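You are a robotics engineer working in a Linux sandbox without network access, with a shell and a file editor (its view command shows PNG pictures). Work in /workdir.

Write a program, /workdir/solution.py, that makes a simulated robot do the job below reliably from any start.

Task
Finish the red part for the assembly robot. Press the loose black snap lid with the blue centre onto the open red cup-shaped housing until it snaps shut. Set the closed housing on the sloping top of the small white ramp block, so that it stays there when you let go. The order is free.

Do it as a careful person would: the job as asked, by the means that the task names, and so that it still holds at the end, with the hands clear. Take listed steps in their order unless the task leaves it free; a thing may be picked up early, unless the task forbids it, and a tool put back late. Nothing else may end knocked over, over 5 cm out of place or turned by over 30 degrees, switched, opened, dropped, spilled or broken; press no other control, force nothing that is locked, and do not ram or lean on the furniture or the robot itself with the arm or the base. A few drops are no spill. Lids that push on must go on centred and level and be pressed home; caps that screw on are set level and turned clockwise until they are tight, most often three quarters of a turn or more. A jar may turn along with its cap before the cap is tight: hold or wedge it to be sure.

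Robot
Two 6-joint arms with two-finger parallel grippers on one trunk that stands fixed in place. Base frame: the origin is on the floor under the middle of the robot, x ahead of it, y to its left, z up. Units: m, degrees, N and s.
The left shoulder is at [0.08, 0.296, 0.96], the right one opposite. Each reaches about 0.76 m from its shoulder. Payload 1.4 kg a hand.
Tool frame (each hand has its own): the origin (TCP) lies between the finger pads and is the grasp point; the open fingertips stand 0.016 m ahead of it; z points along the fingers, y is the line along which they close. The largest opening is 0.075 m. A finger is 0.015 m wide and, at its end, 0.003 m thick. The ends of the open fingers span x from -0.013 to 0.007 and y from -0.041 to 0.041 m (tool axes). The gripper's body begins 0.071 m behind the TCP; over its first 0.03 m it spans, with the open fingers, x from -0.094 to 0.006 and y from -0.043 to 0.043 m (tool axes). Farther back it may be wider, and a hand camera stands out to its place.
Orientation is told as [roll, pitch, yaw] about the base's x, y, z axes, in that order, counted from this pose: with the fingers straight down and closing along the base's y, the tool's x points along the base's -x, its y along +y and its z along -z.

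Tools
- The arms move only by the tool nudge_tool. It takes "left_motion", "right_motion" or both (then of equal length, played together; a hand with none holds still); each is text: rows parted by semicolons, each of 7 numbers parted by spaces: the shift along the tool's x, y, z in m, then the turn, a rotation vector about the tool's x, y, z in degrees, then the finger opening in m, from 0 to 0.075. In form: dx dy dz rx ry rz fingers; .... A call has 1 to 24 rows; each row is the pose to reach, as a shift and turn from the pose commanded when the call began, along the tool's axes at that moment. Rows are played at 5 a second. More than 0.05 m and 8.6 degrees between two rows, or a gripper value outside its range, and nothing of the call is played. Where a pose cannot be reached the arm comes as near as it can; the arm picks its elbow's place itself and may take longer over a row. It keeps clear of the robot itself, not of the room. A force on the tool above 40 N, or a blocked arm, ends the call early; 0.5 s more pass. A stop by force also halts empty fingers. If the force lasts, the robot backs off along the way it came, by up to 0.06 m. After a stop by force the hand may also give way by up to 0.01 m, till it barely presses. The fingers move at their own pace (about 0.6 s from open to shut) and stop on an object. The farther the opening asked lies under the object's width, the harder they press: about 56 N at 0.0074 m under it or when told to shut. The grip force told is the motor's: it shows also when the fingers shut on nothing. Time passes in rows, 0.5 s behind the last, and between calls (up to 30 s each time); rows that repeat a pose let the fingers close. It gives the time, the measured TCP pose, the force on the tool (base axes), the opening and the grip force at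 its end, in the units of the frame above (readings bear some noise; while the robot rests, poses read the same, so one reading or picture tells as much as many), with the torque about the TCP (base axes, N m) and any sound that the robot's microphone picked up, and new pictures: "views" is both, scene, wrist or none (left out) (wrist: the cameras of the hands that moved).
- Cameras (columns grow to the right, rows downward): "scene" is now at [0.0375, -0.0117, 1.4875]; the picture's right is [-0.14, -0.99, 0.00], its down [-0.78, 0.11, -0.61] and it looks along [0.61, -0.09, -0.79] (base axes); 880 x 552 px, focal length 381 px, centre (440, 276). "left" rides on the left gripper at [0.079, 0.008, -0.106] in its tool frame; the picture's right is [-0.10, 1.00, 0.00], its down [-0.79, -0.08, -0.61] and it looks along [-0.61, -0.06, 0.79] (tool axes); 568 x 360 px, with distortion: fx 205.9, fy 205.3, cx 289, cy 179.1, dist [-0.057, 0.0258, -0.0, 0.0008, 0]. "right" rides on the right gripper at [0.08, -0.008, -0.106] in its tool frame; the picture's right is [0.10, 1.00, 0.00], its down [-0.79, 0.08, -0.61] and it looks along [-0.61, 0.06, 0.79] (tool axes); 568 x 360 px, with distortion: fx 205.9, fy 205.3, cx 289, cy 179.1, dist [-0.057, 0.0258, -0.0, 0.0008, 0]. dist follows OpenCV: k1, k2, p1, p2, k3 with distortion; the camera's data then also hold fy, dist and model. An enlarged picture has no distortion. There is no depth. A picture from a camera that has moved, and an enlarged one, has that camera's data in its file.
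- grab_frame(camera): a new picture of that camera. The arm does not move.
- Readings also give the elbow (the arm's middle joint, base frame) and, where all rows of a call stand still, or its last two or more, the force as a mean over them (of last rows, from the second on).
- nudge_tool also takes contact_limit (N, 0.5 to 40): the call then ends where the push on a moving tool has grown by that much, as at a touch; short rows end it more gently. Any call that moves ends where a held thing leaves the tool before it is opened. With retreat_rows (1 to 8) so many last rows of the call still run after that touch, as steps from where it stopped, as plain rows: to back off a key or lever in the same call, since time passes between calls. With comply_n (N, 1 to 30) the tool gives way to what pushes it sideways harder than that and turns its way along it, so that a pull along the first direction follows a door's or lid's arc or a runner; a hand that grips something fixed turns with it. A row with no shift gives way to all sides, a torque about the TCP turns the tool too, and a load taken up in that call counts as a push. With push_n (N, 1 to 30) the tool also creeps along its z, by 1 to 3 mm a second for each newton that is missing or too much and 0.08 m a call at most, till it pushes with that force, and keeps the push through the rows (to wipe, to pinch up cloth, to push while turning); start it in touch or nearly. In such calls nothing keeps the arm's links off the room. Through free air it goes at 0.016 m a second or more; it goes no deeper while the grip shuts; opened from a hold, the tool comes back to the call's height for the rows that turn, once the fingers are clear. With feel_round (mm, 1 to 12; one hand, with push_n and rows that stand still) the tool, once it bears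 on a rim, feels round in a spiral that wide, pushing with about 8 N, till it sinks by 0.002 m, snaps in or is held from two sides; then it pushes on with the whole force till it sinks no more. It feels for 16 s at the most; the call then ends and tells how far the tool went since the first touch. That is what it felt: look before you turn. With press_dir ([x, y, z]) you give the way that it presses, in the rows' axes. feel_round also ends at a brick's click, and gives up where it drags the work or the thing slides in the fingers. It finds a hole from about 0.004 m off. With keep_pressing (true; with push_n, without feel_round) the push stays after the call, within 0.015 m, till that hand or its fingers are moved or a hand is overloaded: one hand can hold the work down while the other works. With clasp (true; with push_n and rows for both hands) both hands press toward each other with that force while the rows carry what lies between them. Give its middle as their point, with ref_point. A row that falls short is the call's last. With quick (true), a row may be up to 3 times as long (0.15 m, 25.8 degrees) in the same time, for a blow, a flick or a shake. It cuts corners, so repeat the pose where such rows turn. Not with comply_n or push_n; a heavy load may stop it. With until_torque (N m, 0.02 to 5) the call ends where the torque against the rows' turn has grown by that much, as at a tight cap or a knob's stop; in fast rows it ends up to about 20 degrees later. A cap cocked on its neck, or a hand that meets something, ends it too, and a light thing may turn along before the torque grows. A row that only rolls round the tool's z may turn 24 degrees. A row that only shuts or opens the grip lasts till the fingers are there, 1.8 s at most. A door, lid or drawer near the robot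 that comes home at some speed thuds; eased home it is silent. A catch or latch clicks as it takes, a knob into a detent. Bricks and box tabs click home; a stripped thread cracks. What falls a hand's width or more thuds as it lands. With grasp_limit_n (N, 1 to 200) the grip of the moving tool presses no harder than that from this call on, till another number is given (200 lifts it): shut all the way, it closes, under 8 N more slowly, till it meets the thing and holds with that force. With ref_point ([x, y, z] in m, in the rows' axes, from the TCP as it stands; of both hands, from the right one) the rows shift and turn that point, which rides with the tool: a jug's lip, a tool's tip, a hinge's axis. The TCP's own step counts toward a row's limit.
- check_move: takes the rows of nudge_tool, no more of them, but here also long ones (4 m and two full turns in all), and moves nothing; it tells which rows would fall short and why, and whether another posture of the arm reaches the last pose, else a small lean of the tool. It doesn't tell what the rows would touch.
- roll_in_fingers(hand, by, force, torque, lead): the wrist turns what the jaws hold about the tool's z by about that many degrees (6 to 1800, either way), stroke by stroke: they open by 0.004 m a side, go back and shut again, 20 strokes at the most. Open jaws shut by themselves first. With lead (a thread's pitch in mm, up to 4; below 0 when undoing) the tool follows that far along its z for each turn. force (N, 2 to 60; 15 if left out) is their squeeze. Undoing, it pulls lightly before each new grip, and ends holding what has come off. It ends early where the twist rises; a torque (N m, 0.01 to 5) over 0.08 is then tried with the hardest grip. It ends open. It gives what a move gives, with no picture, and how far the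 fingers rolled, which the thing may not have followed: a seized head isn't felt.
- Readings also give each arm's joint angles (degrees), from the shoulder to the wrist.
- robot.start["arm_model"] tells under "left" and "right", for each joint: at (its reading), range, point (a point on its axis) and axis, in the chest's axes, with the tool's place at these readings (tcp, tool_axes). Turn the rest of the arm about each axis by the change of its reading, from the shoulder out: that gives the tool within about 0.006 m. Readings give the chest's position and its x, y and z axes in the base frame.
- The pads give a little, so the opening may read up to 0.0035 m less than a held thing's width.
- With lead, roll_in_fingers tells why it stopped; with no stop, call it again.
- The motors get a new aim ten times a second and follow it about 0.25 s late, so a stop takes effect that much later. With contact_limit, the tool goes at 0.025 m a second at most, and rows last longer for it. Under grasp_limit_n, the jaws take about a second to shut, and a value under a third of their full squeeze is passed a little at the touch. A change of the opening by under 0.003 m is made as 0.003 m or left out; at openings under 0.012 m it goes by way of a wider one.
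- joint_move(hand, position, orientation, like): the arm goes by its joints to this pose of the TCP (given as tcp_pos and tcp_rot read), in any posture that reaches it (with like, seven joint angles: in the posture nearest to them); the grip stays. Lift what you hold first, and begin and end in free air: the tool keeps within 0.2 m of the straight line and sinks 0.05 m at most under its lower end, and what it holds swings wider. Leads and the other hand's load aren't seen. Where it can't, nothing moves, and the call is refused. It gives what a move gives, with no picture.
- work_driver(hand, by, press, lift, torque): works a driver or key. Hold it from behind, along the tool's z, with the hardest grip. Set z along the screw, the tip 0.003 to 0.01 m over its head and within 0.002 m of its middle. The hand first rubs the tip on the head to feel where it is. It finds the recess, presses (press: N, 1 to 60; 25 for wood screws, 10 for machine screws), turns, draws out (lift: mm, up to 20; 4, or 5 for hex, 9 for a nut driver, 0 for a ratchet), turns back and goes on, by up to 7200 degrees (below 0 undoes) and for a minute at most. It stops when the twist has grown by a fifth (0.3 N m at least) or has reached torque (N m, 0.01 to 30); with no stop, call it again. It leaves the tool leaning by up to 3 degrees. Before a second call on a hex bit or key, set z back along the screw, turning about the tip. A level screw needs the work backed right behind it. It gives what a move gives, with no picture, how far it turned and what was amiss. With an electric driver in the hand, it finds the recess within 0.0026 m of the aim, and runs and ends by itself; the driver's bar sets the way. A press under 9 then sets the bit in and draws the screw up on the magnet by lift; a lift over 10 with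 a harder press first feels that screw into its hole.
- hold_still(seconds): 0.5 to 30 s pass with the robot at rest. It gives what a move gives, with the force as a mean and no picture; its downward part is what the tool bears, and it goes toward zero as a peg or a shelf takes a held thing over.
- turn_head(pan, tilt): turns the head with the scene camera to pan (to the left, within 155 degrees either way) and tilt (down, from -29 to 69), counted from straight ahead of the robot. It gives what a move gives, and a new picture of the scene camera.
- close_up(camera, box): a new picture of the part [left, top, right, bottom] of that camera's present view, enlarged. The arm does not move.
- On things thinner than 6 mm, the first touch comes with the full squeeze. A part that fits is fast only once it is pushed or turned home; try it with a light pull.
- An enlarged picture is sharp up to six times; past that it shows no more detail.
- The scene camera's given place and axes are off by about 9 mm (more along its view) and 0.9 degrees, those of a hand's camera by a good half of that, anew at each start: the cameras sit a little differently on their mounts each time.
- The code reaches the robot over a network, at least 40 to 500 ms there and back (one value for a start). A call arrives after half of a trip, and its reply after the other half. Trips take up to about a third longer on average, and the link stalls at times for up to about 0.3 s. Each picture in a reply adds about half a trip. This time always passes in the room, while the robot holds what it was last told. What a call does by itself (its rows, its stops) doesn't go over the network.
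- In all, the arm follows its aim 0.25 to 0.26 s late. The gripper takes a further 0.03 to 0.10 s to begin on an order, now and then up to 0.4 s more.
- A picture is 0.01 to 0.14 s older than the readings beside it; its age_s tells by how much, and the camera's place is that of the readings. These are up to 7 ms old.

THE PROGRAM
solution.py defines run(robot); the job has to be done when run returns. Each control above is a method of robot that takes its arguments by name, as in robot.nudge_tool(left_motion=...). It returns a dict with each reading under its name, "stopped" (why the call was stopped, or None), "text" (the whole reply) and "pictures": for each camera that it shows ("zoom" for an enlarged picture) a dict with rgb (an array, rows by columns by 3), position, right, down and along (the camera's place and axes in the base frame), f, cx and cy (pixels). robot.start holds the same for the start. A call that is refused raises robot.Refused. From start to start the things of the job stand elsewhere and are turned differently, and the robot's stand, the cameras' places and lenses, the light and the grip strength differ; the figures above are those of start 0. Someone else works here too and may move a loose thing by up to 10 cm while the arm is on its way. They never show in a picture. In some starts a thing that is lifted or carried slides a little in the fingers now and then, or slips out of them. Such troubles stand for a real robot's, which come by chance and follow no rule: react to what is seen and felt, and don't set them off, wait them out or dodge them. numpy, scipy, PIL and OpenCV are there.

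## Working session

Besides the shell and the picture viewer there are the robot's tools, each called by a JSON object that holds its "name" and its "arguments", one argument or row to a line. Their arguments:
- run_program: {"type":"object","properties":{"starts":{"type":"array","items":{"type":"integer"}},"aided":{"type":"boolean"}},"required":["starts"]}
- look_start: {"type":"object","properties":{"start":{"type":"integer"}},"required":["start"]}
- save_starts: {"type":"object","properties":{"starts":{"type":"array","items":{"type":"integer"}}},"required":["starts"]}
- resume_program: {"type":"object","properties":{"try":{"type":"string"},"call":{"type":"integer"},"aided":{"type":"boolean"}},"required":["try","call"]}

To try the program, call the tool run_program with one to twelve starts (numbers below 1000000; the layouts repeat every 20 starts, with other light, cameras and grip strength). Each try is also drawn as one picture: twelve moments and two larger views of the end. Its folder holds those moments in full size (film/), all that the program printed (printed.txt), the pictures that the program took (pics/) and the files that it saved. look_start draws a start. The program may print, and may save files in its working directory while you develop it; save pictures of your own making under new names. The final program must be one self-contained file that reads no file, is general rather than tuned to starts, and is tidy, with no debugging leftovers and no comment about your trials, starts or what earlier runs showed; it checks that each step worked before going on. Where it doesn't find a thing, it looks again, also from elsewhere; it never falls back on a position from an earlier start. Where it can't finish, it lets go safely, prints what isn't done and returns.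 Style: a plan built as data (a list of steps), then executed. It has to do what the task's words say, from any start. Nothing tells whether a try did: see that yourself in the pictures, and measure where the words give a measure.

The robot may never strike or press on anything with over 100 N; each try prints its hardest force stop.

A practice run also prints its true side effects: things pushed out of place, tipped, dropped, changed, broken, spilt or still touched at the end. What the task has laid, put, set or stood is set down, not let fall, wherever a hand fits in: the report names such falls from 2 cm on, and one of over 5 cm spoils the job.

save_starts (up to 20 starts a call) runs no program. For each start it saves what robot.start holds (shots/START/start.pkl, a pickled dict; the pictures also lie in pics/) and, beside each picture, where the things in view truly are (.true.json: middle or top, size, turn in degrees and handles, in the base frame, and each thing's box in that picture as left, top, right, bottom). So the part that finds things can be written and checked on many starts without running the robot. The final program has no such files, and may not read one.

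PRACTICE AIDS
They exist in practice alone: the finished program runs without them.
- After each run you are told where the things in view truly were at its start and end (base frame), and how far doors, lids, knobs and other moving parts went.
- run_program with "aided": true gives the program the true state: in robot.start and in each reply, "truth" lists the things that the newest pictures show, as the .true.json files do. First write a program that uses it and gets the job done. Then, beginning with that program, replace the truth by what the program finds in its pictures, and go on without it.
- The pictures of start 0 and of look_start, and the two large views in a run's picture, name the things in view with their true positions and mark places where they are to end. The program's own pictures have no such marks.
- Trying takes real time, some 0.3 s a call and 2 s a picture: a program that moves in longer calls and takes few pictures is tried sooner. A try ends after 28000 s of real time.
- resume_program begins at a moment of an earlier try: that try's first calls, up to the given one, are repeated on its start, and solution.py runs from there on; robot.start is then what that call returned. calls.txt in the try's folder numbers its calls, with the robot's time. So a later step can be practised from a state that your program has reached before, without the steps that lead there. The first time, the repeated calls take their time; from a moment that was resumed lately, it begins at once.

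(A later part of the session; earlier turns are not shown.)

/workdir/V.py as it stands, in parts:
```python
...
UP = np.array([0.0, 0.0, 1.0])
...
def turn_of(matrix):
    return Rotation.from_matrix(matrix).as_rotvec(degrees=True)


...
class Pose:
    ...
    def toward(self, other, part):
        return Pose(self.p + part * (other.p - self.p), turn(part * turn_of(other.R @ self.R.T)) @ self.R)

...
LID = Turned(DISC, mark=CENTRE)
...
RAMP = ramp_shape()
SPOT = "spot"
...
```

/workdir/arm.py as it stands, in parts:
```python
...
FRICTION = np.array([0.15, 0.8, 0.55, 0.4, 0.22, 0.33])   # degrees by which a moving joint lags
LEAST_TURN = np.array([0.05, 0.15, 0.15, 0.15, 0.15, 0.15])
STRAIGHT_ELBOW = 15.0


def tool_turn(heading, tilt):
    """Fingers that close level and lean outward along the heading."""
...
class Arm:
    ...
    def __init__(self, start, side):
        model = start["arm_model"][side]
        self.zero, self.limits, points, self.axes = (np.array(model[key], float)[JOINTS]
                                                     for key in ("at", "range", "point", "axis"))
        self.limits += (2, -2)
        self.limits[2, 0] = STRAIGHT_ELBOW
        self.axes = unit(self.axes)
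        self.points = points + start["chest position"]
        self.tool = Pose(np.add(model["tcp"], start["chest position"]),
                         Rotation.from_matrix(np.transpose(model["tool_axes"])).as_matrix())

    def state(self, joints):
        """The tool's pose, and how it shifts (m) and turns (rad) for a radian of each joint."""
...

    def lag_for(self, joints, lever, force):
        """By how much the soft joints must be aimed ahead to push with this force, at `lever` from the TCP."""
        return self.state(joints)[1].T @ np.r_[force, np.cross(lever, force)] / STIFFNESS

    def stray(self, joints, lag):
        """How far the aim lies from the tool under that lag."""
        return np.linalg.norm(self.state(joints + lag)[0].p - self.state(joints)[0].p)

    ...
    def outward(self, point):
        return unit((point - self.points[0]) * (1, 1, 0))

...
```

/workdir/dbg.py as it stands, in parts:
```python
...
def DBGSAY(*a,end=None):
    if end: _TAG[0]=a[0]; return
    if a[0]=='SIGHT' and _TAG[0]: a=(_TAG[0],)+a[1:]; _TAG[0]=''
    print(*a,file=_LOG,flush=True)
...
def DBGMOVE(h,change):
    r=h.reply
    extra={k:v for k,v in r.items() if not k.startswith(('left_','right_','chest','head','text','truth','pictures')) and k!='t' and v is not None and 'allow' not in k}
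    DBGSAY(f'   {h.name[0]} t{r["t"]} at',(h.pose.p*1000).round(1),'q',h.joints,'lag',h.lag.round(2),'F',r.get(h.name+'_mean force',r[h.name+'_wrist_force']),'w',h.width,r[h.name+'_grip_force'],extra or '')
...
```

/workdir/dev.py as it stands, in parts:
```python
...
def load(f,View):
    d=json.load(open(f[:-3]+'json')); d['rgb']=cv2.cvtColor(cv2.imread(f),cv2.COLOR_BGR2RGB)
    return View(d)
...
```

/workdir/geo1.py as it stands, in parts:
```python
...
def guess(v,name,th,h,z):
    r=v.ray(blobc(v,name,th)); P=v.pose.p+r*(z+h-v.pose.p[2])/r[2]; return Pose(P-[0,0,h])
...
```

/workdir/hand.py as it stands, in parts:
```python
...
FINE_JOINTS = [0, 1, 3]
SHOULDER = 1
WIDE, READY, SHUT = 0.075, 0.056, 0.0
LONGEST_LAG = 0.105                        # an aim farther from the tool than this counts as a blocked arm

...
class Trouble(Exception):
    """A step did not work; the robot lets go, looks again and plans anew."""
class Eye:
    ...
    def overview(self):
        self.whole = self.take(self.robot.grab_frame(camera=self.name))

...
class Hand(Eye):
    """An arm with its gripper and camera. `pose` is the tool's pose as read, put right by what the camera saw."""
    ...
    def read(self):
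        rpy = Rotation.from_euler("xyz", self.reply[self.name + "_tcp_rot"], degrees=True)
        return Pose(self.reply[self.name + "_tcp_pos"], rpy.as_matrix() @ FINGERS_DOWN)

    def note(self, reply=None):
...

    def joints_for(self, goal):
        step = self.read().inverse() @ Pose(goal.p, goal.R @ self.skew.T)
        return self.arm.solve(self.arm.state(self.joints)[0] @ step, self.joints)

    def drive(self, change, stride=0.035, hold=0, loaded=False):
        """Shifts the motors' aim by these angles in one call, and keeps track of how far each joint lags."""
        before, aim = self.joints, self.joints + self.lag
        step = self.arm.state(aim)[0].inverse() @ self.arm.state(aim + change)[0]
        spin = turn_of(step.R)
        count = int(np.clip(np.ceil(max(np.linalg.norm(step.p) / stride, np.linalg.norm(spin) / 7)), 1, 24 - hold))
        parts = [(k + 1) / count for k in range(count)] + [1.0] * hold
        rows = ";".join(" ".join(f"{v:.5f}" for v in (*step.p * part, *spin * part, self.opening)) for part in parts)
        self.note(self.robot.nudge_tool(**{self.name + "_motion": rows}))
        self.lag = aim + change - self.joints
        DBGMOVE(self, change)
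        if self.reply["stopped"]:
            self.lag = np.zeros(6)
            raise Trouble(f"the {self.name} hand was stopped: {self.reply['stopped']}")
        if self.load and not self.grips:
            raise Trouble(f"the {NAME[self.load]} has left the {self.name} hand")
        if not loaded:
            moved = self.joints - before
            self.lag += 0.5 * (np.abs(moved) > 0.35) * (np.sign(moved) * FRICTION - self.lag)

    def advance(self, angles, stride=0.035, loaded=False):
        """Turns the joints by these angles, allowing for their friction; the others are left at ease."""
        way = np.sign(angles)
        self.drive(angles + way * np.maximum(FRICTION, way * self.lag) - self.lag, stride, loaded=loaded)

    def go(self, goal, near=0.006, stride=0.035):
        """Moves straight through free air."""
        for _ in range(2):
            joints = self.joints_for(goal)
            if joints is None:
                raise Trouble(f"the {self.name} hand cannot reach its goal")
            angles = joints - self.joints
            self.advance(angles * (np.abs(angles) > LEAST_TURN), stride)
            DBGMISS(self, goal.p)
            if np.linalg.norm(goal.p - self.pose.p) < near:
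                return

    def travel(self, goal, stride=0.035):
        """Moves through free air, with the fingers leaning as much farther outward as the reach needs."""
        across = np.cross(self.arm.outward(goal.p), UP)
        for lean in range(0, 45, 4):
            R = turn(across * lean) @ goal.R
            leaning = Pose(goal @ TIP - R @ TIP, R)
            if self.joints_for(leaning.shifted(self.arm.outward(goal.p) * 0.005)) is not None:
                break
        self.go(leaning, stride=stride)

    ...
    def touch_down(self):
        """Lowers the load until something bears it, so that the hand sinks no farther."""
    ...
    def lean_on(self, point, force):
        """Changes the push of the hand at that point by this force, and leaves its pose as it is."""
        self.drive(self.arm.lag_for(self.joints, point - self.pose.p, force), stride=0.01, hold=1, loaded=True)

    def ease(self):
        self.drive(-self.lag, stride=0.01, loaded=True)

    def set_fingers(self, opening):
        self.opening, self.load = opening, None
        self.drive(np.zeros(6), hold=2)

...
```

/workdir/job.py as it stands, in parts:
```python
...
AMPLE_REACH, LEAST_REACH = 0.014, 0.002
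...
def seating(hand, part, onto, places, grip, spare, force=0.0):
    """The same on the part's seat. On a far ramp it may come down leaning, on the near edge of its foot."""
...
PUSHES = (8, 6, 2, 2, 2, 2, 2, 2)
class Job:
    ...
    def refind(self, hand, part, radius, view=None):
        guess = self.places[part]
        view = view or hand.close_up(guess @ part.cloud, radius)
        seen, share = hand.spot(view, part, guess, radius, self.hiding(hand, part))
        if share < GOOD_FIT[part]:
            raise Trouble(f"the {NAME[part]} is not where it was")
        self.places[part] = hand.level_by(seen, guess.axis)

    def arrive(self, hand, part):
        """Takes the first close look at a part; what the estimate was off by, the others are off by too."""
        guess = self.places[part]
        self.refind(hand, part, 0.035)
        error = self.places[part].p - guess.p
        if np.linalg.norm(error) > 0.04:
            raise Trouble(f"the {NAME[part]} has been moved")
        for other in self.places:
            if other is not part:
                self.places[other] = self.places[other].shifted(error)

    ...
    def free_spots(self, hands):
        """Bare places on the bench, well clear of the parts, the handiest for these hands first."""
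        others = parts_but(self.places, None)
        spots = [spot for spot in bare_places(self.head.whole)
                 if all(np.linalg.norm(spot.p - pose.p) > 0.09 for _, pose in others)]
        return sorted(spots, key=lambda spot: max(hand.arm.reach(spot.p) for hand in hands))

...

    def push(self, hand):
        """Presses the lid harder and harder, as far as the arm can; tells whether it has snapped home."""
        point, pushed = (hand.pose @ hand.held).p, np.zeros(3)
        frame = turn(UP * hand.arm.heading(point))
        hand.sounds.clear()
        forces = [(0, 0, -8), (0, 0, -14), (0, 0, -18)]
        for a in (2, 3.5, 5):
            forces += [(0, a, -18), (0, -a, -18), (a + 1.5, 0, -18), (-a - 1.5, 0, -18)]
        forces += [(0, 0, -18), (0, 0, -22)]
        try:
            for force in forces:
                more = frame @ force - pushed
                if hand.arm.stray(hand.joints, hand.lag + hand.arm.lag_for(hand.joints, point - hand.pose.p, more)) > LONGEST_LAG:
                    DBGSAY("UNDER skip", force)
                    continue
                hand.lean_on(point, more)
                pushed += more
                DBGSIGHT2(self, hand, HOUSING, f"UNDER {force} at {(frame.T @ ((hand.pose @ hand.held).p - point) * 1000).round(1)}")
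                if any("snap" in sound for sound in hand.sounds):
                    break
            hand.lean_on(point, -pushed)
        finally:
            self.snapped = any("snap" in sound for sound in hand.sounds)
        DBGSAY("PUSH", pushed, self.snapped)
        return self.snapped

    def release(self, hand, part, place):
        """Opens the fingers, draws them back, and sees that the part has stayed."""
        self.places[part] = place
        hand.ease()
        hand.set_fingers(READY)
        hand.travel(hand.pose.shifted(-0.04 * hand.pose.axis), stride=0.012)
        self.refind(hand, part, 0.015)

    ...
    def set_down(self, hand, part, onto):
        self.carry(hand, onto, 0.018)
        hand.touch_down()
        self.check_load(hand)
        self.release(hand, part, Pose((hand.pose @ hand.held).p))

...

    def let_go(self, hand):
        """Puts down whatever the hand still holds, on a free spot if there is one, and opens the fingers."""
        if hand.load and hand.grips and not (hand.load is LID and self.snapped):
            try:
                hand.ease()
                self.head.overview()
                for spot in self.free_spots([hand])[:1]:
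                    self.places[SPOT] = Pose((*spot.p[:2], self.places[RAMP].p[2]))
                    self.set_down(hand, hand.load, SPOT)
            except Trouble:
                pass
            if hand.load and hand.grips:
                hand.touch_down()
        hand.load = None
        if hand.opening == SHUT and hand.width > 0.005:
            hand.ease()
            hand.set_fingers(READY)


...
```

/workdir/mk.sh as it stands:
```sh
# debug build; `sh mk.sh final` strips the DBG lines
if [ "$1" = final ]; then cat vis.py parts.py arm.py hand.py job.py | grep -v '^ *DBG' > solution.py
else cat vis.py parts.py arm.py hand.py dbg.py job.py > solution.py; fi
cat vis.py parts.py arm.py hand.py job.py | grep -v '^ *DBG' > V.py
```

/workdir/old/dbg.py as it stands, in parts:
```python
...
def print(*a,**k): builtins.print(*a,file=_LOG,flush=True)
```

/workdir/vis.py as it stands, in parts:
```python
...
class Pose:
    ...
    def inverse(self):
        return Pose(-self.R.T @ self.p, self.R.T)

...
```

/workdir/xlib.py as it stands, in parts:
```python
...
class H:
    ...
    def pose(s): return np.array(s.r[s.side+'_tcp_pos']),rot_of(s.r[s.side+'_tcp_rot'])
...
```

View /workdir/view/a.png

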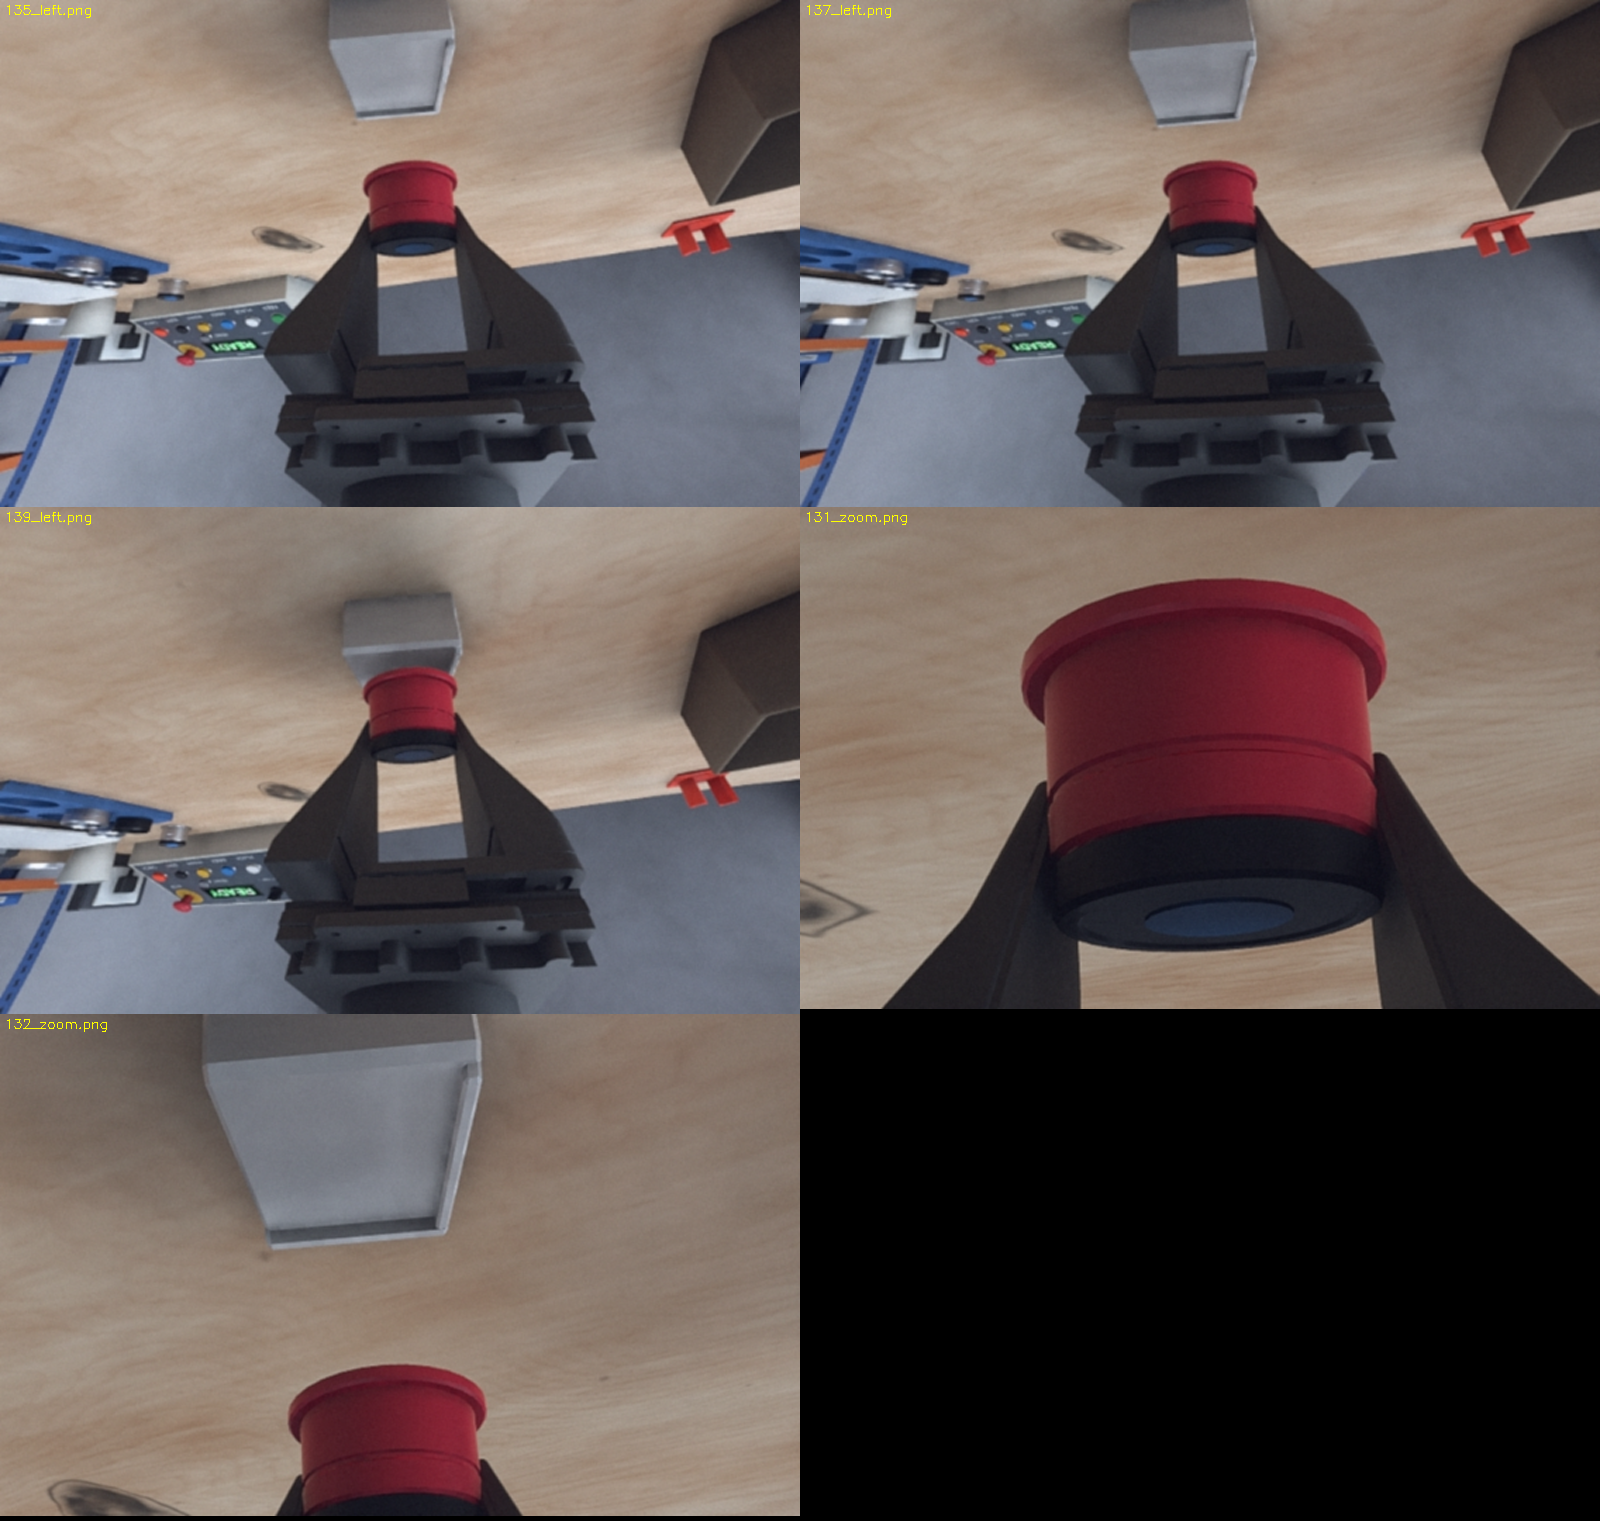

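```bash
cd /workdir; cat runs/021_start135/pics/135_left.json; echo; cat runs/021_start135/pics/139_left.json; echo; cat > solution.py <<'EOF'
import time
def show(robot, tag):
    r = robot.grab_frame(camera="left")
    p = r["pictures"]["left"]
    print(tag, r.get("t"), [t for t in r.get("truth", []) if "housing" in t.get("name")], p["position"], p["along"], p.get("age_s"))
def run(robot):
    keys = ("t", "left_tcp_pos", "left_tcp_rot", "left_joint angles", "left_wrist_force", "stopped")
    print(robot.start["text"])
    show(robot, "first")
    time.sleep(1)
    show(robot, "after sleep 1")
    time.sleep(3)
    show(robot, "after sleep 3")
    for _ in range(3):
        r = robot.nudge_tool(left_motion="0 0 0 0 0 0 0")
        print({k: r.get(k) for k in keys})
        show(robot, "after null row")
EOF
```

```text
{"position": [0.4529, 0.2338, 1.0504], "right": [0.2761, 0.9587, 0.0686], "down": [0.471, -0.1972, 0.8598], "along": [0.8379, -0.2051, -0.5059], "f": 205.9, "cx": 289.0, "cy": 179.1, "fy": 205.3, "dist": [-0.057, 0.0258, -0.0, 0.0008, 0], "model": "radial", "age_s": 0.042}
{"position": [0.4542, 0.2338, 1.0506], "right": [0.2753, 0.9588, 0.0699], "down": [0.4604, -0.1953, 0.866], "along": [0.844, -0.2062, -0.4952], "f": 205.9, "cx": 289.0, "cy": 179.1, "fy": 205.3, "dist": [-0.057, 0.0258, -0.0, 0.0008, 0], "model": "radial", "age_s": 0.036}
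```

{"name": "resume_program", "arguments": {
  "try": "020_start135",
  "call": 113,
  "aided": true
}}

```text
start 135: the program ran to its end; ended at 151 s after 9 calls; force stops 0; side effects: housing red/cap is still touched; picture: runs/022_start135/film.png
truly, at the start (base frame, m): flanged housing middle [0.508, 0.031, 0.932], turned -104.0 degrees; steep ramp block middle [0.559, 0.201, 0.938], turned -14.0 degrees; bench scale tare button middle [0.594, -0.531, 0.939], slid to -0.0 (shut 0.0, open 0.002); card box middle [0.645, 0.438, 0.95], turned 21.0 degrees; snap lid middle [0.5, -0.081, 0.925], turned 0.0 degrees
truly, at the end (base frame, m): flanged housing middle [0.555, 0.205, 0.971], turned -82.0 degrees; steep ramp block middle [0.559, 0.201, 0.938], turned -14.0 degrees; snap lid middle [0.558, 0.204, 0.985], turned 48.0 degrees; card box middle [0.645, 0.438, 0.95], turned 21.0 degrees; bench scale tare button middle [0.594, -0.531, 0.939], slid to -0.0 (shut 0.0, open 0.002); workpiece middle [0.745, 0.582, 0.944], turned 0.0 degrees; round holder middle [0.745, 0.582, 0.949], turned 4.0 degrees; gauge probe middle [0.655, -0.625, 1.092], slid to -0.0 (shut 0.0, open 0.05); bench scale middle [0.68, -0.476, 0.929], turned -90.0 degrees
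truly, parts that move: bench scale tare button slides from 0 (shut) to 2 (open) mm: -0 at the start, -0 to -0 on the way, -0 at the end; gauge probe slides from 0 (shut) to 50 (open) mm: -0 at the start, -0 to -0 on the way, -0 at the end
8, -0.4]
left_elbow: [0.2841, 0.2558, 1.1221]
right_tcp_pos: [0.2518, -0.4621, 1.0344]
right_tcp_rot: [0.4, -6.1, -39.9]
right_wrist_force: [0.4, 0.8, -1.4]
right_ft_torque: [0.02, -0.01, -0.02]
right_gripper_width: 0.075
right_grip_force: 0.1
right_joint angles: [-40.4, 0.7, 0.0, 90.7, 82.5, 89.5, -0.5]
right_elbow: [0.0779, -0.315, 1.224]
left joints allow a turn about the tool's z of: [120.0, -120.0]
chest position: [0.0, 0.0001, 0.96]
chest axes: [[1.0, 0.0, 0.0], [0.0, 1.0, 0.0], [0.0, 0.0, 1.0]]
head pan, tilt: [5.1, 50.0]
first None [{'name': 'flanged housing', 'centre': [0.574, 0.2, 1.006], 'size': [0.046, 0.046, 0.025], 'yaw': -82.0, 'tilt': 7, 'foot_top_z': [0.99, 1.023]}] [0.4529 0.2338 1.0504] [ 0.8379 -0.2051 -0.5059] 0.042
after sleep 1 None [{'name': 'flanged housing', 'centre': [0.563, 0.203, 0.985], 'size': [0.046, 0.046, 0.025], 'yaw': -82.0, 'tilt': 10, 'foot_top_z': [0.967, 1.003]}] [0.4545 0.2337 1.0518] [ 0.8468 -0.2069 -0.49  ] 0.039
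after sleep 3 None [{'name': 'flanged housing', 'centre': [0.555, 0.204, 0.971], 'size': [0.046, 0.046, 0.025], 'yaw': -82.0, 'tilt': 12, 'foot_top_z': [0.952, 0.989]}] [0.4538 0.2338 1.0505] [ 0.8442 -0.2059 -0.4949] 0.04
{'t': 147.7, 'left_tcp_pos': [0.5653, 0.2068, 0.9832], 'left_tcp_rot': [2.0, -22.7, -11.6], 'left_joint angles': [11.1, 53.4, 0.0, 26.0, 77.9, 91.8, -0.5], 'left_wrist_force': [8.8, -2.0, 3.6], 'stopped': None}
after null row None [{'name': 'flanged housing', 'centre': [0.555, 0.204, 0.971], 'size': [0.046, 0.046, 0.025], 'yaw': -82.0, 'tilt': 12, 'foot_top_z': [0.952, 0.989]}] [0.4538 0.2338 1.0505] [ 0.8442 -0.2058 -0.4949] 0.043
{'t': 149.2, 'left_tcp_pos': [0.5653, 0.2068, 0.9832], 'left_tcp_rot': [2.0, -22.7, -11.6], 'left_joint angles': [11.1, 53.4, 0.0, 26.0, 77.9, 91.8, -0.5], 'left_wrist_force': [8.5, -2.7, 1.7], 'stopped': None}
after null row None [{'name': 'flanged housing', 'centre': [0.555, 0.204, 0.971], 'size': [0.046, 0.046, 0.025], 'yaw': -82.0, 'tilt': 12, 'foot_top_z': [0.952, 0.989]}] [0.4538 0.2339 1.0505] [ 0.8442 -0.2057 -0.4949] 0.04
{'t': 150.7, 'left_tcp_pos': [0.5653, 0.2069, 0.9832], 'left_tcp_rot': [2.0, -22.7, -11.6], 'left_joint angles': [11.1, 53.3, 0.0, 26.0, 77.9, 91.8, -0.4], 'left_wrist_force': [8.3, -2.2, 2.8], 'stopped': None}
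after null row None [{'name': 'flanged housing', 'centre': [0.555, 0.205, 0.971], 'size': [0.046, 0.046, 0.025], 'yaw': -82.0, 'tilt': 12, 'foot_top_z': [0.952, 0.989]}] [0.4537 0.2339 1.0506] [ 0.8442 -0.2057 -0.495 ] 0.02
```

```bash
cd /workdir; cat > exp2.py <<'EOF'

import pickle, time
def run(robot):
    s = pickle.load(open('/workdir/shots/15/start.pkl', 'rb'))
    s.update({k: v for k, v in robot.start.items() if k.startswith(('left_', 'right_'))})
    class R:
        start = s
        def __getattr__(self, k): return getattr(robot, k)
    h = Hand(R(), 'left'); h.opening = SHUT
    def truth():
        r = robot.grab_frame(camera='left')
        t = [t for t in r['truth'] if 'housing' in t['name']][0]
        p = r['pictures']['left']
        cam = Pose(p['position'], np.column_stack([p[k] for k in ('right', 'down', 'along')]))
        return cam, np.array(t['centre'])
    cam, c = truth(); rel = cam.inverse() @ c
    home = h.joints.copy()
    def to(q, stride, tag):
        h.drive(np.array(q, float) - h.joints - h.lag, stride, loaded=True)
        out = []
        for w in (0, 0.6, 2):
            time.sleep(w); cam, c = truth(); out.append(((c - cam @ rel) * 1000).round().astype(int).tolist())
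        print(tag, h.joints[:4], out)
    up = [40.8, 10, 85, 45, 90, 0]
    to([10.8, 50.9, 29.0, 75.9, 92.1, -0.1], 0.02, 'same')
    to([10.8, 40, 35.0, 75.9, 92.1, -0.1], 0.02, 'lift')
    to(up, 0.02, 'back')
    to([10.8, 47, 29.0, 75.9, 92.1, -0.1], 0.012, 'slow 29')
    to(up, 0.02, 'back')
    to([10.8, 47, 29.0, 75.9, 92.1, -0.1], 0.035, 'fast 29')
    to(up, 0.02, 'back')
    to([10.8, 44, 35.0, 72, 92.1, -0.1], 0.035, 'fast 35')
    to(up, 0.02, 'back')
    to([10.8, 41, 42.0, 68, 92.1, -0.1], 0.035, 'fast 42')
    to([10.8, 47, 29.0, 75.9, 92.1, -0.1], 0.01, 'on to 29')
    to([10.8, 50, 22.0, 79, 92.1, -0.1], 0.01, 'on to 22')
    to([10.8, 53, 15.0, 83, 92.1, -0.1], 0.01, 'on to 15')
    to([10.8, 41, 42.0, 68, 92.1, -0.1], 0.01, 'back to 42')
EOF
cat vis.py parts.py arm.py hand.py exp2.py | grep -v '^ *DBG' > solution.py
```

```text
(no output)
```

{"name": "resume_program", "arguments": {
  "try": "020_start135",
  "call": 111,
  "aided": true
}}

```text
start 135: the program ran to its end; ended at 231 s after 57 calls; force stops 0; side effects: housing red/cap is still touched; picture: runs/023_start135/film.png
truly, at the start (base frame, m): flanged housing middle [0.508, 0.031, 0.932], turned -104.0 degrees; steep ramp block middle [0.559, 0.201, 0.938], turned -14.0 degrees; bench scale tare button middle [0.594, -0.531, 0.939], slid to -0.0 (shut 0.0, open 0.002); card box middle [0.645, 0.438, 0.95], turned 21.0 degrees; snap lid middle [0.5, -0.081, 0.925], turned 0.0 degrees
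truly, at the end (base frame, m): flanged housing middle [0.555, 0.206, 1.019], turned -81.0 degrees; steep ramp block middle [0.559, 0.201, 0.938], turned -14.0 degrees; snap lid middle [0.556, 0.205, 1.034], turned 48.0 degrees; card box middle [0.645, 0.438, 0.95], turned 21.0 degrees; bench scale tare button middle [0.594, -0.531, 0.939], slid to -0.0 (shut 0.0, open 0.002); gauge probe middle [0.655, -0.625, 1.092], slid to -0.0 (shut 0.0, open 0.05); bench scale middle [0.68, -0.476, 0.929], turned -90.0 degrees
truly, parts that move: bench scale tare button slides from 0 (shut) to 2 (open) mm: -0 at the start, -0 to -0 on the way, -0 at the end; feed belt key slides from 0 (shut) to 3 (open) mm: -0 at the start, -0 to -0 on the way, -0 at the end; place key slides from 0 (shut) to 3 (open) mm: -0 at the start, -0 to -0 on the way, -0 at the end; gauge probe slides from 0 (shut) to 50 (open) mm: -0 at the start, -0 to -0 on the way, -0 at the end
same [11.  54.6 19.4 81.6] [[14, 6, 33], [18, 5, 64], [-15, 12, -10]]
lift [10.9 40.6 31.6 77. ] [[-27, 14, -50], [-12, 11, -15], [-7, 11, -4]]
back [40.5 10.  83.8 46.1] [[2, 1, 1], [1, 1, 2], [1, 1, 2]]
slow 29 [11.  50.  21.7 80.7] [[9, 7, 36], [6, 8, 36], [-13, 12, -9]]
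back [40.6 10.3 84.7 46.1] [[-19, 19, -48], [-2, 3, -9], [0, 1, 1]]
fast 29 [10.9 50.7 21.4 80.9] [[11, 7, 39], [11, 8, 50], [-12, 11, -9]]
back [40.5 10.3 85.2 46. ] [[-15, 15, -40], [1, 1, 1], [1, 1, 1]]
fast 35 [10.8 46.5 29.7 75.7] [[7, 8, 30], [-7, 11, -4], [-6, 11, -5]]
back [40.6 10.2 83.9 46. ] [[1, 0, 1], [1, 0, 1], [1, 0, 1]]
fast 42 [10.9 41.6 39.2 70.2] [[-2, 9, 3], [-5, 10, -2], [-5, 10, -2]]
on to 29 [10.9 48.6 24.8 78.7] [[3, 8, 21], [-7, 11, -2], [-9, 12, -6]]
on to 22 [10.9 52.3 17.6 82.1] [[-7, 10, 1], [-11, 11, -7], [-11, 11, -7]]
on to 15 [10.8 52.1 17.7 81.7] [[-11, 11, -7], [-11, 11, -7], [-11, 12, -8]]
back to 42 [10.9 40.2 43.2 66.2] [[-36, 17, -45], [-32, 17, -51], [-4, 11, -2]]
```

```bash
cd /workdir
python3 - <<'EOF'
import re
s=open('hand.py').read()
old=s[s.index('    def drive(self'):s.index('    def advance(self')]
new='''    def play(self, steps):
        """Plays these shifts of the motors' aim, told in the tool's frame, in as few calls as may be."""
        origin = Pose((0, 0, 0))
        for first in range(0, len(steps), ROWS):
            rows = [origin.inverse() @ step for step in steps[first:first + ROWS]]
            text = ";".join(" ".join(f"{v:.5f}" for v in (*row.p, *turn_of(row.R), self.opening)) for row in rows)
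            self.note(self.robot.nudge_tool(**{self.name + "_motion": text}))
            origin = origin @ rows[-1]
            if self.reply["stopped"]:
                self.lag = np.zeros(6)
                raise Trouble(f"the {self.name} hand was stopped: {self.reply['stopped']}")

    def drive(self, change, stride=0.035, hold=0, loaded=False):
        """Shifts the motors' aim by these angles, in a straight line, and keeps track of how far each joint lags."""
        before, aim = self.joints, self.joints + self.lag
        way = self.arm.line(aim, aim + change, stride)
        self.play(way + way[-1:] * hold)
        self.lag = aim + change - self.joints
        DBGMOVE(self, change)
        if self.load and not self.grips:
            raise Trouble(f"the {NAME[self.load]} has left the {self.name} hand")
        if not loaded:
            moved = self.joints - before
            self.lag += 0.5 * (np.abs(moved) > 0.35) * (np.sign(moved) * FRICTION - self.lag)

'''
s=s.replace(old,new).replace('LONGEST_LAG = 0.105 ','ROWS = 24\nLONGEST_LAG = 0.105 ')
open('hand.py','w').write(s)
s=open('arm.py').read()
s=s.replace('''    def lag_for(self''','''    def line(self, start, end, stride):
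        """Rows for a straight move between two postures; they get shorter as the elbow nears straight."""
        origin, goal = self.state(start)[0], self.state(end)[0]
        step, parts = origin.inverse() @ goal, np.linspace(0, 1, 41)
        wrist = self.tool.inverse() @ self.points[WRIST]
        spans = np.linalg.norm([origin.toward(goal, part) @ wrist - self.points[SHOULDER] for part in parts], axis=1)
        bends = np.sqrt(np.maximum(1 - (spans / self.length) ** 2, 0.02))
        even = max(np.linalg.norm(step.p) / stride, np.linalg.norm(turn_of(step.R)) / 7, 0.5) / 40
        rows = np.r_[0, np.cumsum(np.maximum(np.abs(np.diff(1 / bends)) / ELBOW_PACE[0], even))]
        marks = np.linspace(0, rows[-1], int(np.ceil(rows[-1])) + 1)[1:]
        return [Pose((0, 0, 0)).toward(step, part) for part in np.interp(marks, rows, parts)]

    def lag_for(self''')
s=s.replace("STRAIGHT_ELBOW = 15.0\n","STRAIGHT_ELBOW = 15.0\nSHOULDER, ELBOW, WRIST = 1, 2, 3\nELBOW_PACE = [0.1]\n")
open('arm.py','w').write(s)
s=open('hand.py').read().replace('SHOULDER = 1\n','')
open('hand.py','w').write(s)
EOF
python3 - <<'EOF'
import pickle,numpy as np
np.set_printoptions(precision=4,suppress=True,linewidth=200)
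s=pickle.load(open('shots/15/start.pkl','rb'))
m=s['arm_model']['left']
for k in m: print(k,np.array(m[k]))
EOF
```

```text
at [-0.27  5.06  0.   87.54 88.27 89.65 -0.24]
range [[-148.  173.]
 [ -88.  118.]
 [   0.    0.]
 [   2.  175.]
 [ -88.   88.]
 [   2.  178.]
 [-118.  118.]]
point [[ 0.06    0.3    -0.0409]
 [ 0.08    0.3001  0.    ]
 [ 0.08    0.3001  0.    ]
 [ 0.1033  0.3002  0.263 ]
 [ 0.3507  0.3014  0.3118]
 [ 0.3891  0.3016  0.2372]
 [ 0.3491  0.3012  0.2025]]
axis [[ 0.      0.     -1.    ]
 [-0.0048  1.      0.    ]
 [ 0.      0.      0.    ]
 [-0.0048  1.      0.    ]
 [-0.0048  1.      0.    ]
 [ 0.9999  0.0048 -0.0151]
 [ 0.0151  0.0062  0.9999]]
slides [False False False False False False False]
tcp [0.3031 0.3003 0.0722]
tool_axes [[-0.9999 -0.0005  0.0151]
 [-0.0006  1.     -0.0062]
 [-0.0151 -0.0062 -0.9999]]
```

```bash
cd /workdir; python3 - <<'EOF'
s=open('arm.py').read()
s=s.replace("        self.points = points + start[\"chest position\"]\n","        self.points = points + start[\"chest position\"]\n        self.length = np.linalg.norm(np.diff(points[SHOULDER:WRIST + 1], axis=0), axis=1).sum()\n")
s=s.replace("bends = np.sqrt(np.maximum(1 - (spans / self.length) ** 2, 0.02))","bends = np.sqrt(np.maximum(1 - (spans / self.length) ** 2, 0) + 0.005)")
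open('arm.py','w').write(s)
s=open('exp2.py').read()
s=s[:s.index('    def to(')]+'''    def to(q, stride, tag, ws=(0, 0.3, 2)):
        t0 = h.reply['t']
        h.drive(np.array(q, float) - h.joints - h.lag, stride, loaded=True)
        out = []
        for w in ws:
            time.sleep(w); cam, c = truth(); out.append(((c - cam @ rel) * 1000).round().astype(int).tolist())
        print(tag, h.joints[1:4], round(h.reply['t'] - t0, 1), out)
    up = [40.8, 10, 85, 45, 90, 0]
    far = [10.8, 47, 29.0, 75.9, 92.1, -0.1]; mid = [10.8, 40, 45.0, 66, 92.1, -0.1]
    to(up, 0.02, 'up')
    for pace in (0.4, 0.25, 0.15, 0.08):
        ELBOW_PACE[0] = pace
        to(far, 0.035, f'{pace} far')
        to(mid, 0.035, f'{pace} mid')
        to(up, 0.035, f'{pace} up', (0,))
        to(mid, 0.035, f'{pace} mid', (0, 1))
'''
open('exp2.py','w').write(s)
EOF
cat vis.py parts.py arm.py hand.py exp2.py | grep -v '^ *DBG' > solution.py
```

```text
(no output)
```

{"name": "resume_program", "arguments": {
  "try": "020_start135",
  "call": 111,
  "aided": true
}}

```text
start 135: the program ran to its end; ended at 258 s after 61 calls; force stops 0; side effects: housing red/cap is still touched; picture: runs/024_start135/film.png
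truly, at the start (base frame, m): flanged housing middle [0.508, 0.031, 0.932], turned -104.0 degrees; steep ramp block middle [0.559, 0.201, 0.938], turned -14.0 degrees; bench scale tare button middle [0.594, -0.531, 0.939], slid to -0.0 (shut 0.0, open 0.002); card box middle [0.645, 0.438, 0.95], turned 21.0 degrees; snap lid middle [0.5, -0.081, 0.925], turned 0.0 degrees
truly, at the end (base frame, m): flanged housing middle [0.555, 0.204, 1.017], turned -81.0 degrees; steep ramp block middle [0.559, 0.201, 0.938], turned -14.0 degrees; snap lid middle [0.556, 0.203, 1.031], turned 47.0 degrees; card box middle [0.645, 0.438, 0.95], turned 21.0 degrees; bench scale tare button middle [0.594, -0.531, 0.939], slid to -0.0 (shut 0.0, open 0.002); gauge probe middle [0.655, -0.625, 1.092], slid to -0.0 (shut 0.0, open 0.05); bench scale middle [0.68, -0.476, 0.929], turned -90.0 degrees
truly, parts that move: bench scale tare button slides from 0 (shut) to 2 (open) mm: -0 at the start, -0 to -0 on the way, -0 at the end; gauge probe slides from 0 (shut) to 50 (open) mm: -0 at the start, -0 to -0 on the way, -0 at the end
up [10.3 83.9 45.8] 139.4 [[1, 0, 0], [1, 0, 1], [1, 0, 1]]
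0.4 far [51.6 19.7 81.8] 7.9 [[8, 8, 41], [-2, 9, 14], [-12, 12, -9]]
0.4 mid [40.7 41.7 66.9] 6.4 [[-26, 15, -39], [-11, 12, -15], [-5, 10, -2]]
0.4 up [10.1 83.8 45.9] 6.3 [[1, 0, 0]]
0.4 mid [39.8 41.9 67.6] 3.1 [[-4, 10, -2], [-4, 10, -1]]
0.25 far [51.2 20.3 81.5] 5.4 [[-3, 10, 10], [-12, 12, -9], [-12, 12, -9]]
0.25 mid [40.9 42.3 67.8] 7.1 [[-10, 11, -12], [-4, 10, -3], [-5, 10, -2]]
0.25 up [10.5 83.3 46.3] 6.7 [[1, 0, 1]]
0.25 mid [39.5 43.6 66.8] 3.5 [[-4, 10, -1], [-4, 10, -1]]
0.15 far [50.  22.2 79.7] 7.2 [[-11, 11, -7], [-11, 11, -7], [-11, 11, -7]]
0.15 mid [41.6 41.6 68.2] 8.8 [[-4, 10, -2], [-4, 10, -2], [-4, 10, -2]]
0.15 up [10.4 83.3 46.4] 7.6 [[1, 0, 1]]
0.15 mid [39.8 42.9 67.1] 4.3 [[-4, 10, -2], [-4, 10, -2]]
0.08 far [49.  24.2 78.7] 11.7 [[-10, 11, -7], [-10, 11, -5], [-12, 12, -8]]
0.08 mid [41.7 41.  68.6] 13.6 [[-4, 10, -2], [-4, 10, -2], [-4, 10, -2]]
0.08 up [10.2 83.6 46. ] 10.2 [[1, 0, 1]]
0.08 mid [39.8 43.  67.1] 7.2 [[-5, 10, -2], [-4, 10, -2]]
```

```bash
cd /workdir; python3 - <<'EOF'
import re,glob,numpy as np
rows=[]
for f in sorted(glob.glob('runs/019_*/log.txt')+glob.glob('runs/020_*/log.txt')):
    step='';prev=''
    for l in open(f):
        if l.startswith('STEP'): step=l.strip()
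        m=re.match(r'\s+miss r,t,z \[(.*?)\]',l)
        if m:
            v=np.array(m[1].split(),float); rows.append((np.linalg.norm(v),f[5:17],step,v,prev.strip()[:110]))
        prev=l
rows.sort(key=lambda r:-r[0])
print(len(rows),np.percentile([r[0] for r in rows],[50,90,99]))
for r in rows[:22]: print(round(r[0],1),*r[1:])
EOF
```

```text
638 [2.78926514 6.03998449 9.3824058 ]
39.9 020_start135 STEP set_on_ramp left closed housing ramp [18.   2.  35.5] l t144.6 at [561.8 203.5 994.2] q [11.4 45.1 39.4 69.5 91.4 -0.2] lag [ 0.08  2.27  2.27  2.78 -0.98  0.51] F 
21.1 020_start135 STEP set_on_ramp left closed housing ramp [ -5.5   0.8 -20.4] l t165.2 at [558.8 202.5 990.6] q [11.1 43.2 43.7 67.  89.9 -1.3] lag [ 0.2  -2.65  0.08 -1.88  0.4   0.1 ] F 
11.3 019_start115 STEP set_on_ramp left closed housing ramp [-9.9 -0.4 -5.5] l t201.5 at [ 241.7  451.8 1030.5] q [-40.4   0.6  92.   84.9  89.1  -0.4] lag [ 0.05  0.03 -1.66  0.52  0.33 
10.9 020_start135 STEP set_on_ramp left closed housing ramp [ 4.1  0.6 10.1] l t146.2 at [547.9 204.8 968.8] q [11.3 47.4 40.  72.6 90.8 -0.5] lag [ 0.1   1.58  2.08  1.75 -0.74  0.3 ] F 
10.3 019_start108 STEP review left closed housing ramp [-10.2   0.9   0.5] l t114.0 at [ 241.3  453.3 1036.2] q [-38.9  -1.4  92.4  83.8  92.5   1.8] lag [ 0.27  0.57 -0.43 -0.19  0.34 
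9.9 020_start137 STEP set_on_ramp left closed housing ramp [-1.9  1.7 -9.6] l t151.5 at [517.4  59.3 966.6] q [21.7 44.4 49.1 60.7 71.6  3. ] lag [-0.03 -0.5  -1.97  1.    0.1   0.  ] F 
9.5 019_start119 STEP review left closed housing ramp [-9.5  0.6  0.4] l t143.8 at [ 243.   454.2 1035.8] q [-40.2   1.1  90.3  85.8  89.9   0.2] lag [-0.14  0.99 -1.13  0.04 -0.3  
9.1 019_start119 STEP review right lid housing [-8.9  2.   0.5] r t83.6 at [ 244.3 -452.1 1036.2] q [-42.   -1.3  92.4  83.5  86.3  -0.6] lag [-0.45  0.88 -0.99  0.41  0.1  -
9.1 020_start123 STEP review right lid housing [-8.8  0.   2.2] r t83.9 at [ 243.  -453.4 1037.9] q [-41.   -0.9  91.6  84.3  88.4  -0.2] lag [-0.11  0.9  -0.68  0.21  0.2  -
9.0 019_start115 STEP pick left closed housing ramp [-4.6 -0.7 -7.7] l t165.8 at [ 369.6    3.2 1004.6] q [43.1  8.7 95.5 36.8 88.5  0.7] lag [ 0.26  0.51 -0.21 -0.87 -0.08 -0.28]
8.8 020_start123 STEP set_on_ramp left closed housing ramp [-2.5  1.4  8.3] l t102.5 at [ 494.6  164.8 1007.2] q [12.3 37.4 49.1 75.2 76.1 -0.3] lag [ 0.14  0.4  -0.04  0.51  0.09 -0.06]
8.7 019_start102 STEP pick right lid housing [-3.8  0.9 -7.8] r t69.5 at [494.  -59.5 954.7] q [28.  33.4 69.2 48.3 87.1  0.4] lag [-0.18  0.42 -0.08 -0.81  0.14  0.3 ] F [
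8.5 020_start135 STEP set_on_ramp left closed housing ramp [-5.5  1.6  6.3] l t169.6 at [ 243.7  456.3 1042.3] q [-39.8   1.9  88.   87.3  91.    0.6] lag [-0.41 -1.21  1.94 -1.98 -1.   
8.4 020_start139 STEP press_home right lid housing [4.4 0.8 7.1] r t48.7 at [462.1 -88.5 974.5] q [26.4 26.6 74.  53.7 86.2 -0.2] lag [-0.1  -0.1   0.79 -0.47  0.1   0.  ] F [
8.4 020_start124 STEP review right lid housing [-8.3 -1.2 -0.2] r t99.1 at [ 242.7 -455.  1035.5] q [-40.2  -1.6  92.7  83.   90.1  -0.3] lag [-0.06  0.53 -0.81  0.41 -0.09 -
8.2 019_start112 STEP pick left housing free spot [-2.2  1.6 -7.7] l t14.8 at [539.7  67.7 962.4] q [26.5 45.5 47.1 58.6 91.9 -0.7] lag [ 0.27  0.91 -0.54 -0.18  0.38 -0.24] F [
8.1 019_start115 STEP pick left housing free spot [-3.6 -0.6 -7.2] l t17.1 at [508.   42.4 961.3] q [29.4 45.1 47.  62.7 88.6  0.2] lag [-0.07  1.03 -0.9   0.16  0.12  0.34] F [
7.8 019_start115 STEP review left housing free spot [-7.6  1.5  1.2] l t49.6 at [ 242.3  454.7 1037.2] q [-40.9  -1.8  92.5  83.2  89.3   0.5] lag [ 0.06  0.42 -0.41 -0.13 -0.15 -
7.8 019_start117 STEP set_on_ramp left closed housing ramp [-1.2  1.7 -7.5] l t77.5 at [532.4  57.8 969.2] q [21.  49.3 40.1 64.1 70.9  2.9] lag [ 0.2  -0.83 -0.97  0.41  0.1   0.42] F [
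7.8 019_start117 STEP set_on_ramp left closed housing ramp [-0.6  0.8  7.7] l t71.7 at [ 531.5   63.  1000.2] q [20.9 47.9 35.7 67.7 71.9  2.9] lag [-0.08 -0.17 -0.12  0.15 -0.25 -0.01] 
7.6 020_start120 STEP set_on_ramp left closed housing ramp [-1.3  1.1 -7.4] l t150.6 at [575.6 104.7 988.9] q [14.4 45.8 44.7 55.  69.6  4.8] lag [-0.09 -0.74 -0.83  1.28 -0.07 -0.15] F 
7.6 019_start100 STEP review right housing free spot [-7.1 -1.5  2.1] r t56.5 at [ 243.3 -456.  1037.8] q [-43.2  -0.7  91.4  84.1  85.8  -0.3] lag [ 0.32  0.14  0.33 -0.39  0.34 -
```

```bash
cd /workdir; python3 - <<'EOF'
s=open('arm.py').read()
s=s.replace("ELBOW_PACE = [0.1]\n","ELBOW_PACE = 0.1                                          # most that the elbow's leverage may change in a row\n").replace("ELBOW_PACE[0]","ELBOW_PACE")
open('arm.py','w').write(s)

s=open('hand.py').read()
s=s.replace('''            if np.linalg.norm(goal.p - self.pose.p) < near:
                return
''','''            miss = np.linalg.norm(goal.p - self.pose.p)
            if miss > 0.018:
                self.ease()
                raise Trouble(f"the {self.name} hand was held up")
            if miss < near:
                return
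''')
s=s.replace("self.arm.outward(goal.p) * 0.005)) is not None","self.arm.outward(goal.p) * 0.012)) is not None")
open('hand.py','w').write(s)

s=open('job.py').read()
old=s[s.index('    def push(self'):s.index('    def release(self')]
new='''    def push(self, hand):
        """Presses the lid harder and harder, as far as the arm can; tells whether it has snapped home."""
        point, pushed = (hand.pose @ hand.held).p, 0.0
        hand.sounds.clear()
        try:
            for force in PUSHES:
                more = hand.arm.lag_for(hand.joints, point - hand.pose.p, -UP * force)
                if hand.heard("snap") or hand.arm.stray(hand.joints, hand.lag + more) > LONGEST_LAG:
                    break
                hand.lean_on(point, -UP * force)
                pushed += force
            hand.lean_on(point, UP * pushed)
        finally:
            self.snapped = hand.heard("snap")
        DBGSAY("PUSH", pushed, self.snapped)
        return self.snapped

'''
s=s.replace(old,new)
s=s.replace('''        self.refind(hand, part, 0.035)
        error = self.places[part].p - guess.p
        if np.linalg.norm(error) > 0.04:
''','''        for radius in (0.035, 0.012):
            self.refind(hand, part, radius)
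        error = self.places[part].p - guess.p
        if np.linalg.norm(error) > 0.04 or abs(error[2]) > 0.022:
''').replace("Takes the first close look at a part;","Takes the first close looks at a part;")
old=s[s.index('    def let_go(self'):s.index('def run(robot)')]
new='''    def put_aside(self, hand):
        hand.ease()
        self.head.overview()
        for spot in self.free_spots([hand]):
            self.places[SPOT] = Pose((*spot.p[:2], self.places[RAMP].p[2]))
            if seating(hand, hand.load, SPOT, self.places, hand.held.inverse(), AMPLE_REACH)[1]:
                return self.set_down(hand, hand.load, SPOT)

    def let_go(self, hand):
        """Puts down whatever the hand still holds, on a free spot if there is one, and opens the fingers."""
        if hand.load is LID and self.snapped:
            hand.load = None
        if hand.load and hand.grips:
            with suppress(Trouble):
                self.put_aside(hand)
        if hand.load and hand.grips:
            hand.touch_down()
        hand.load = None
        if hand.opening == SHUT and hand.width > 0.005:
            hand.ease()
            hand.set_fingers(READY)


'''
s=s.replace(old,new)
open('job.py','w').write(s)

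s=open('hand.py').read()
s=s.replace('''    def joints_for(self''','''    def heard(self, word):
        return any(word in sound for sound in self.sounds)

    def joints_for(self''')
open('hand.py','w').write(s)
EOF
sh mk.sh; python3 -c "import solution"; rm -f log.txt fits.pkl
```

```text
(no output)
```

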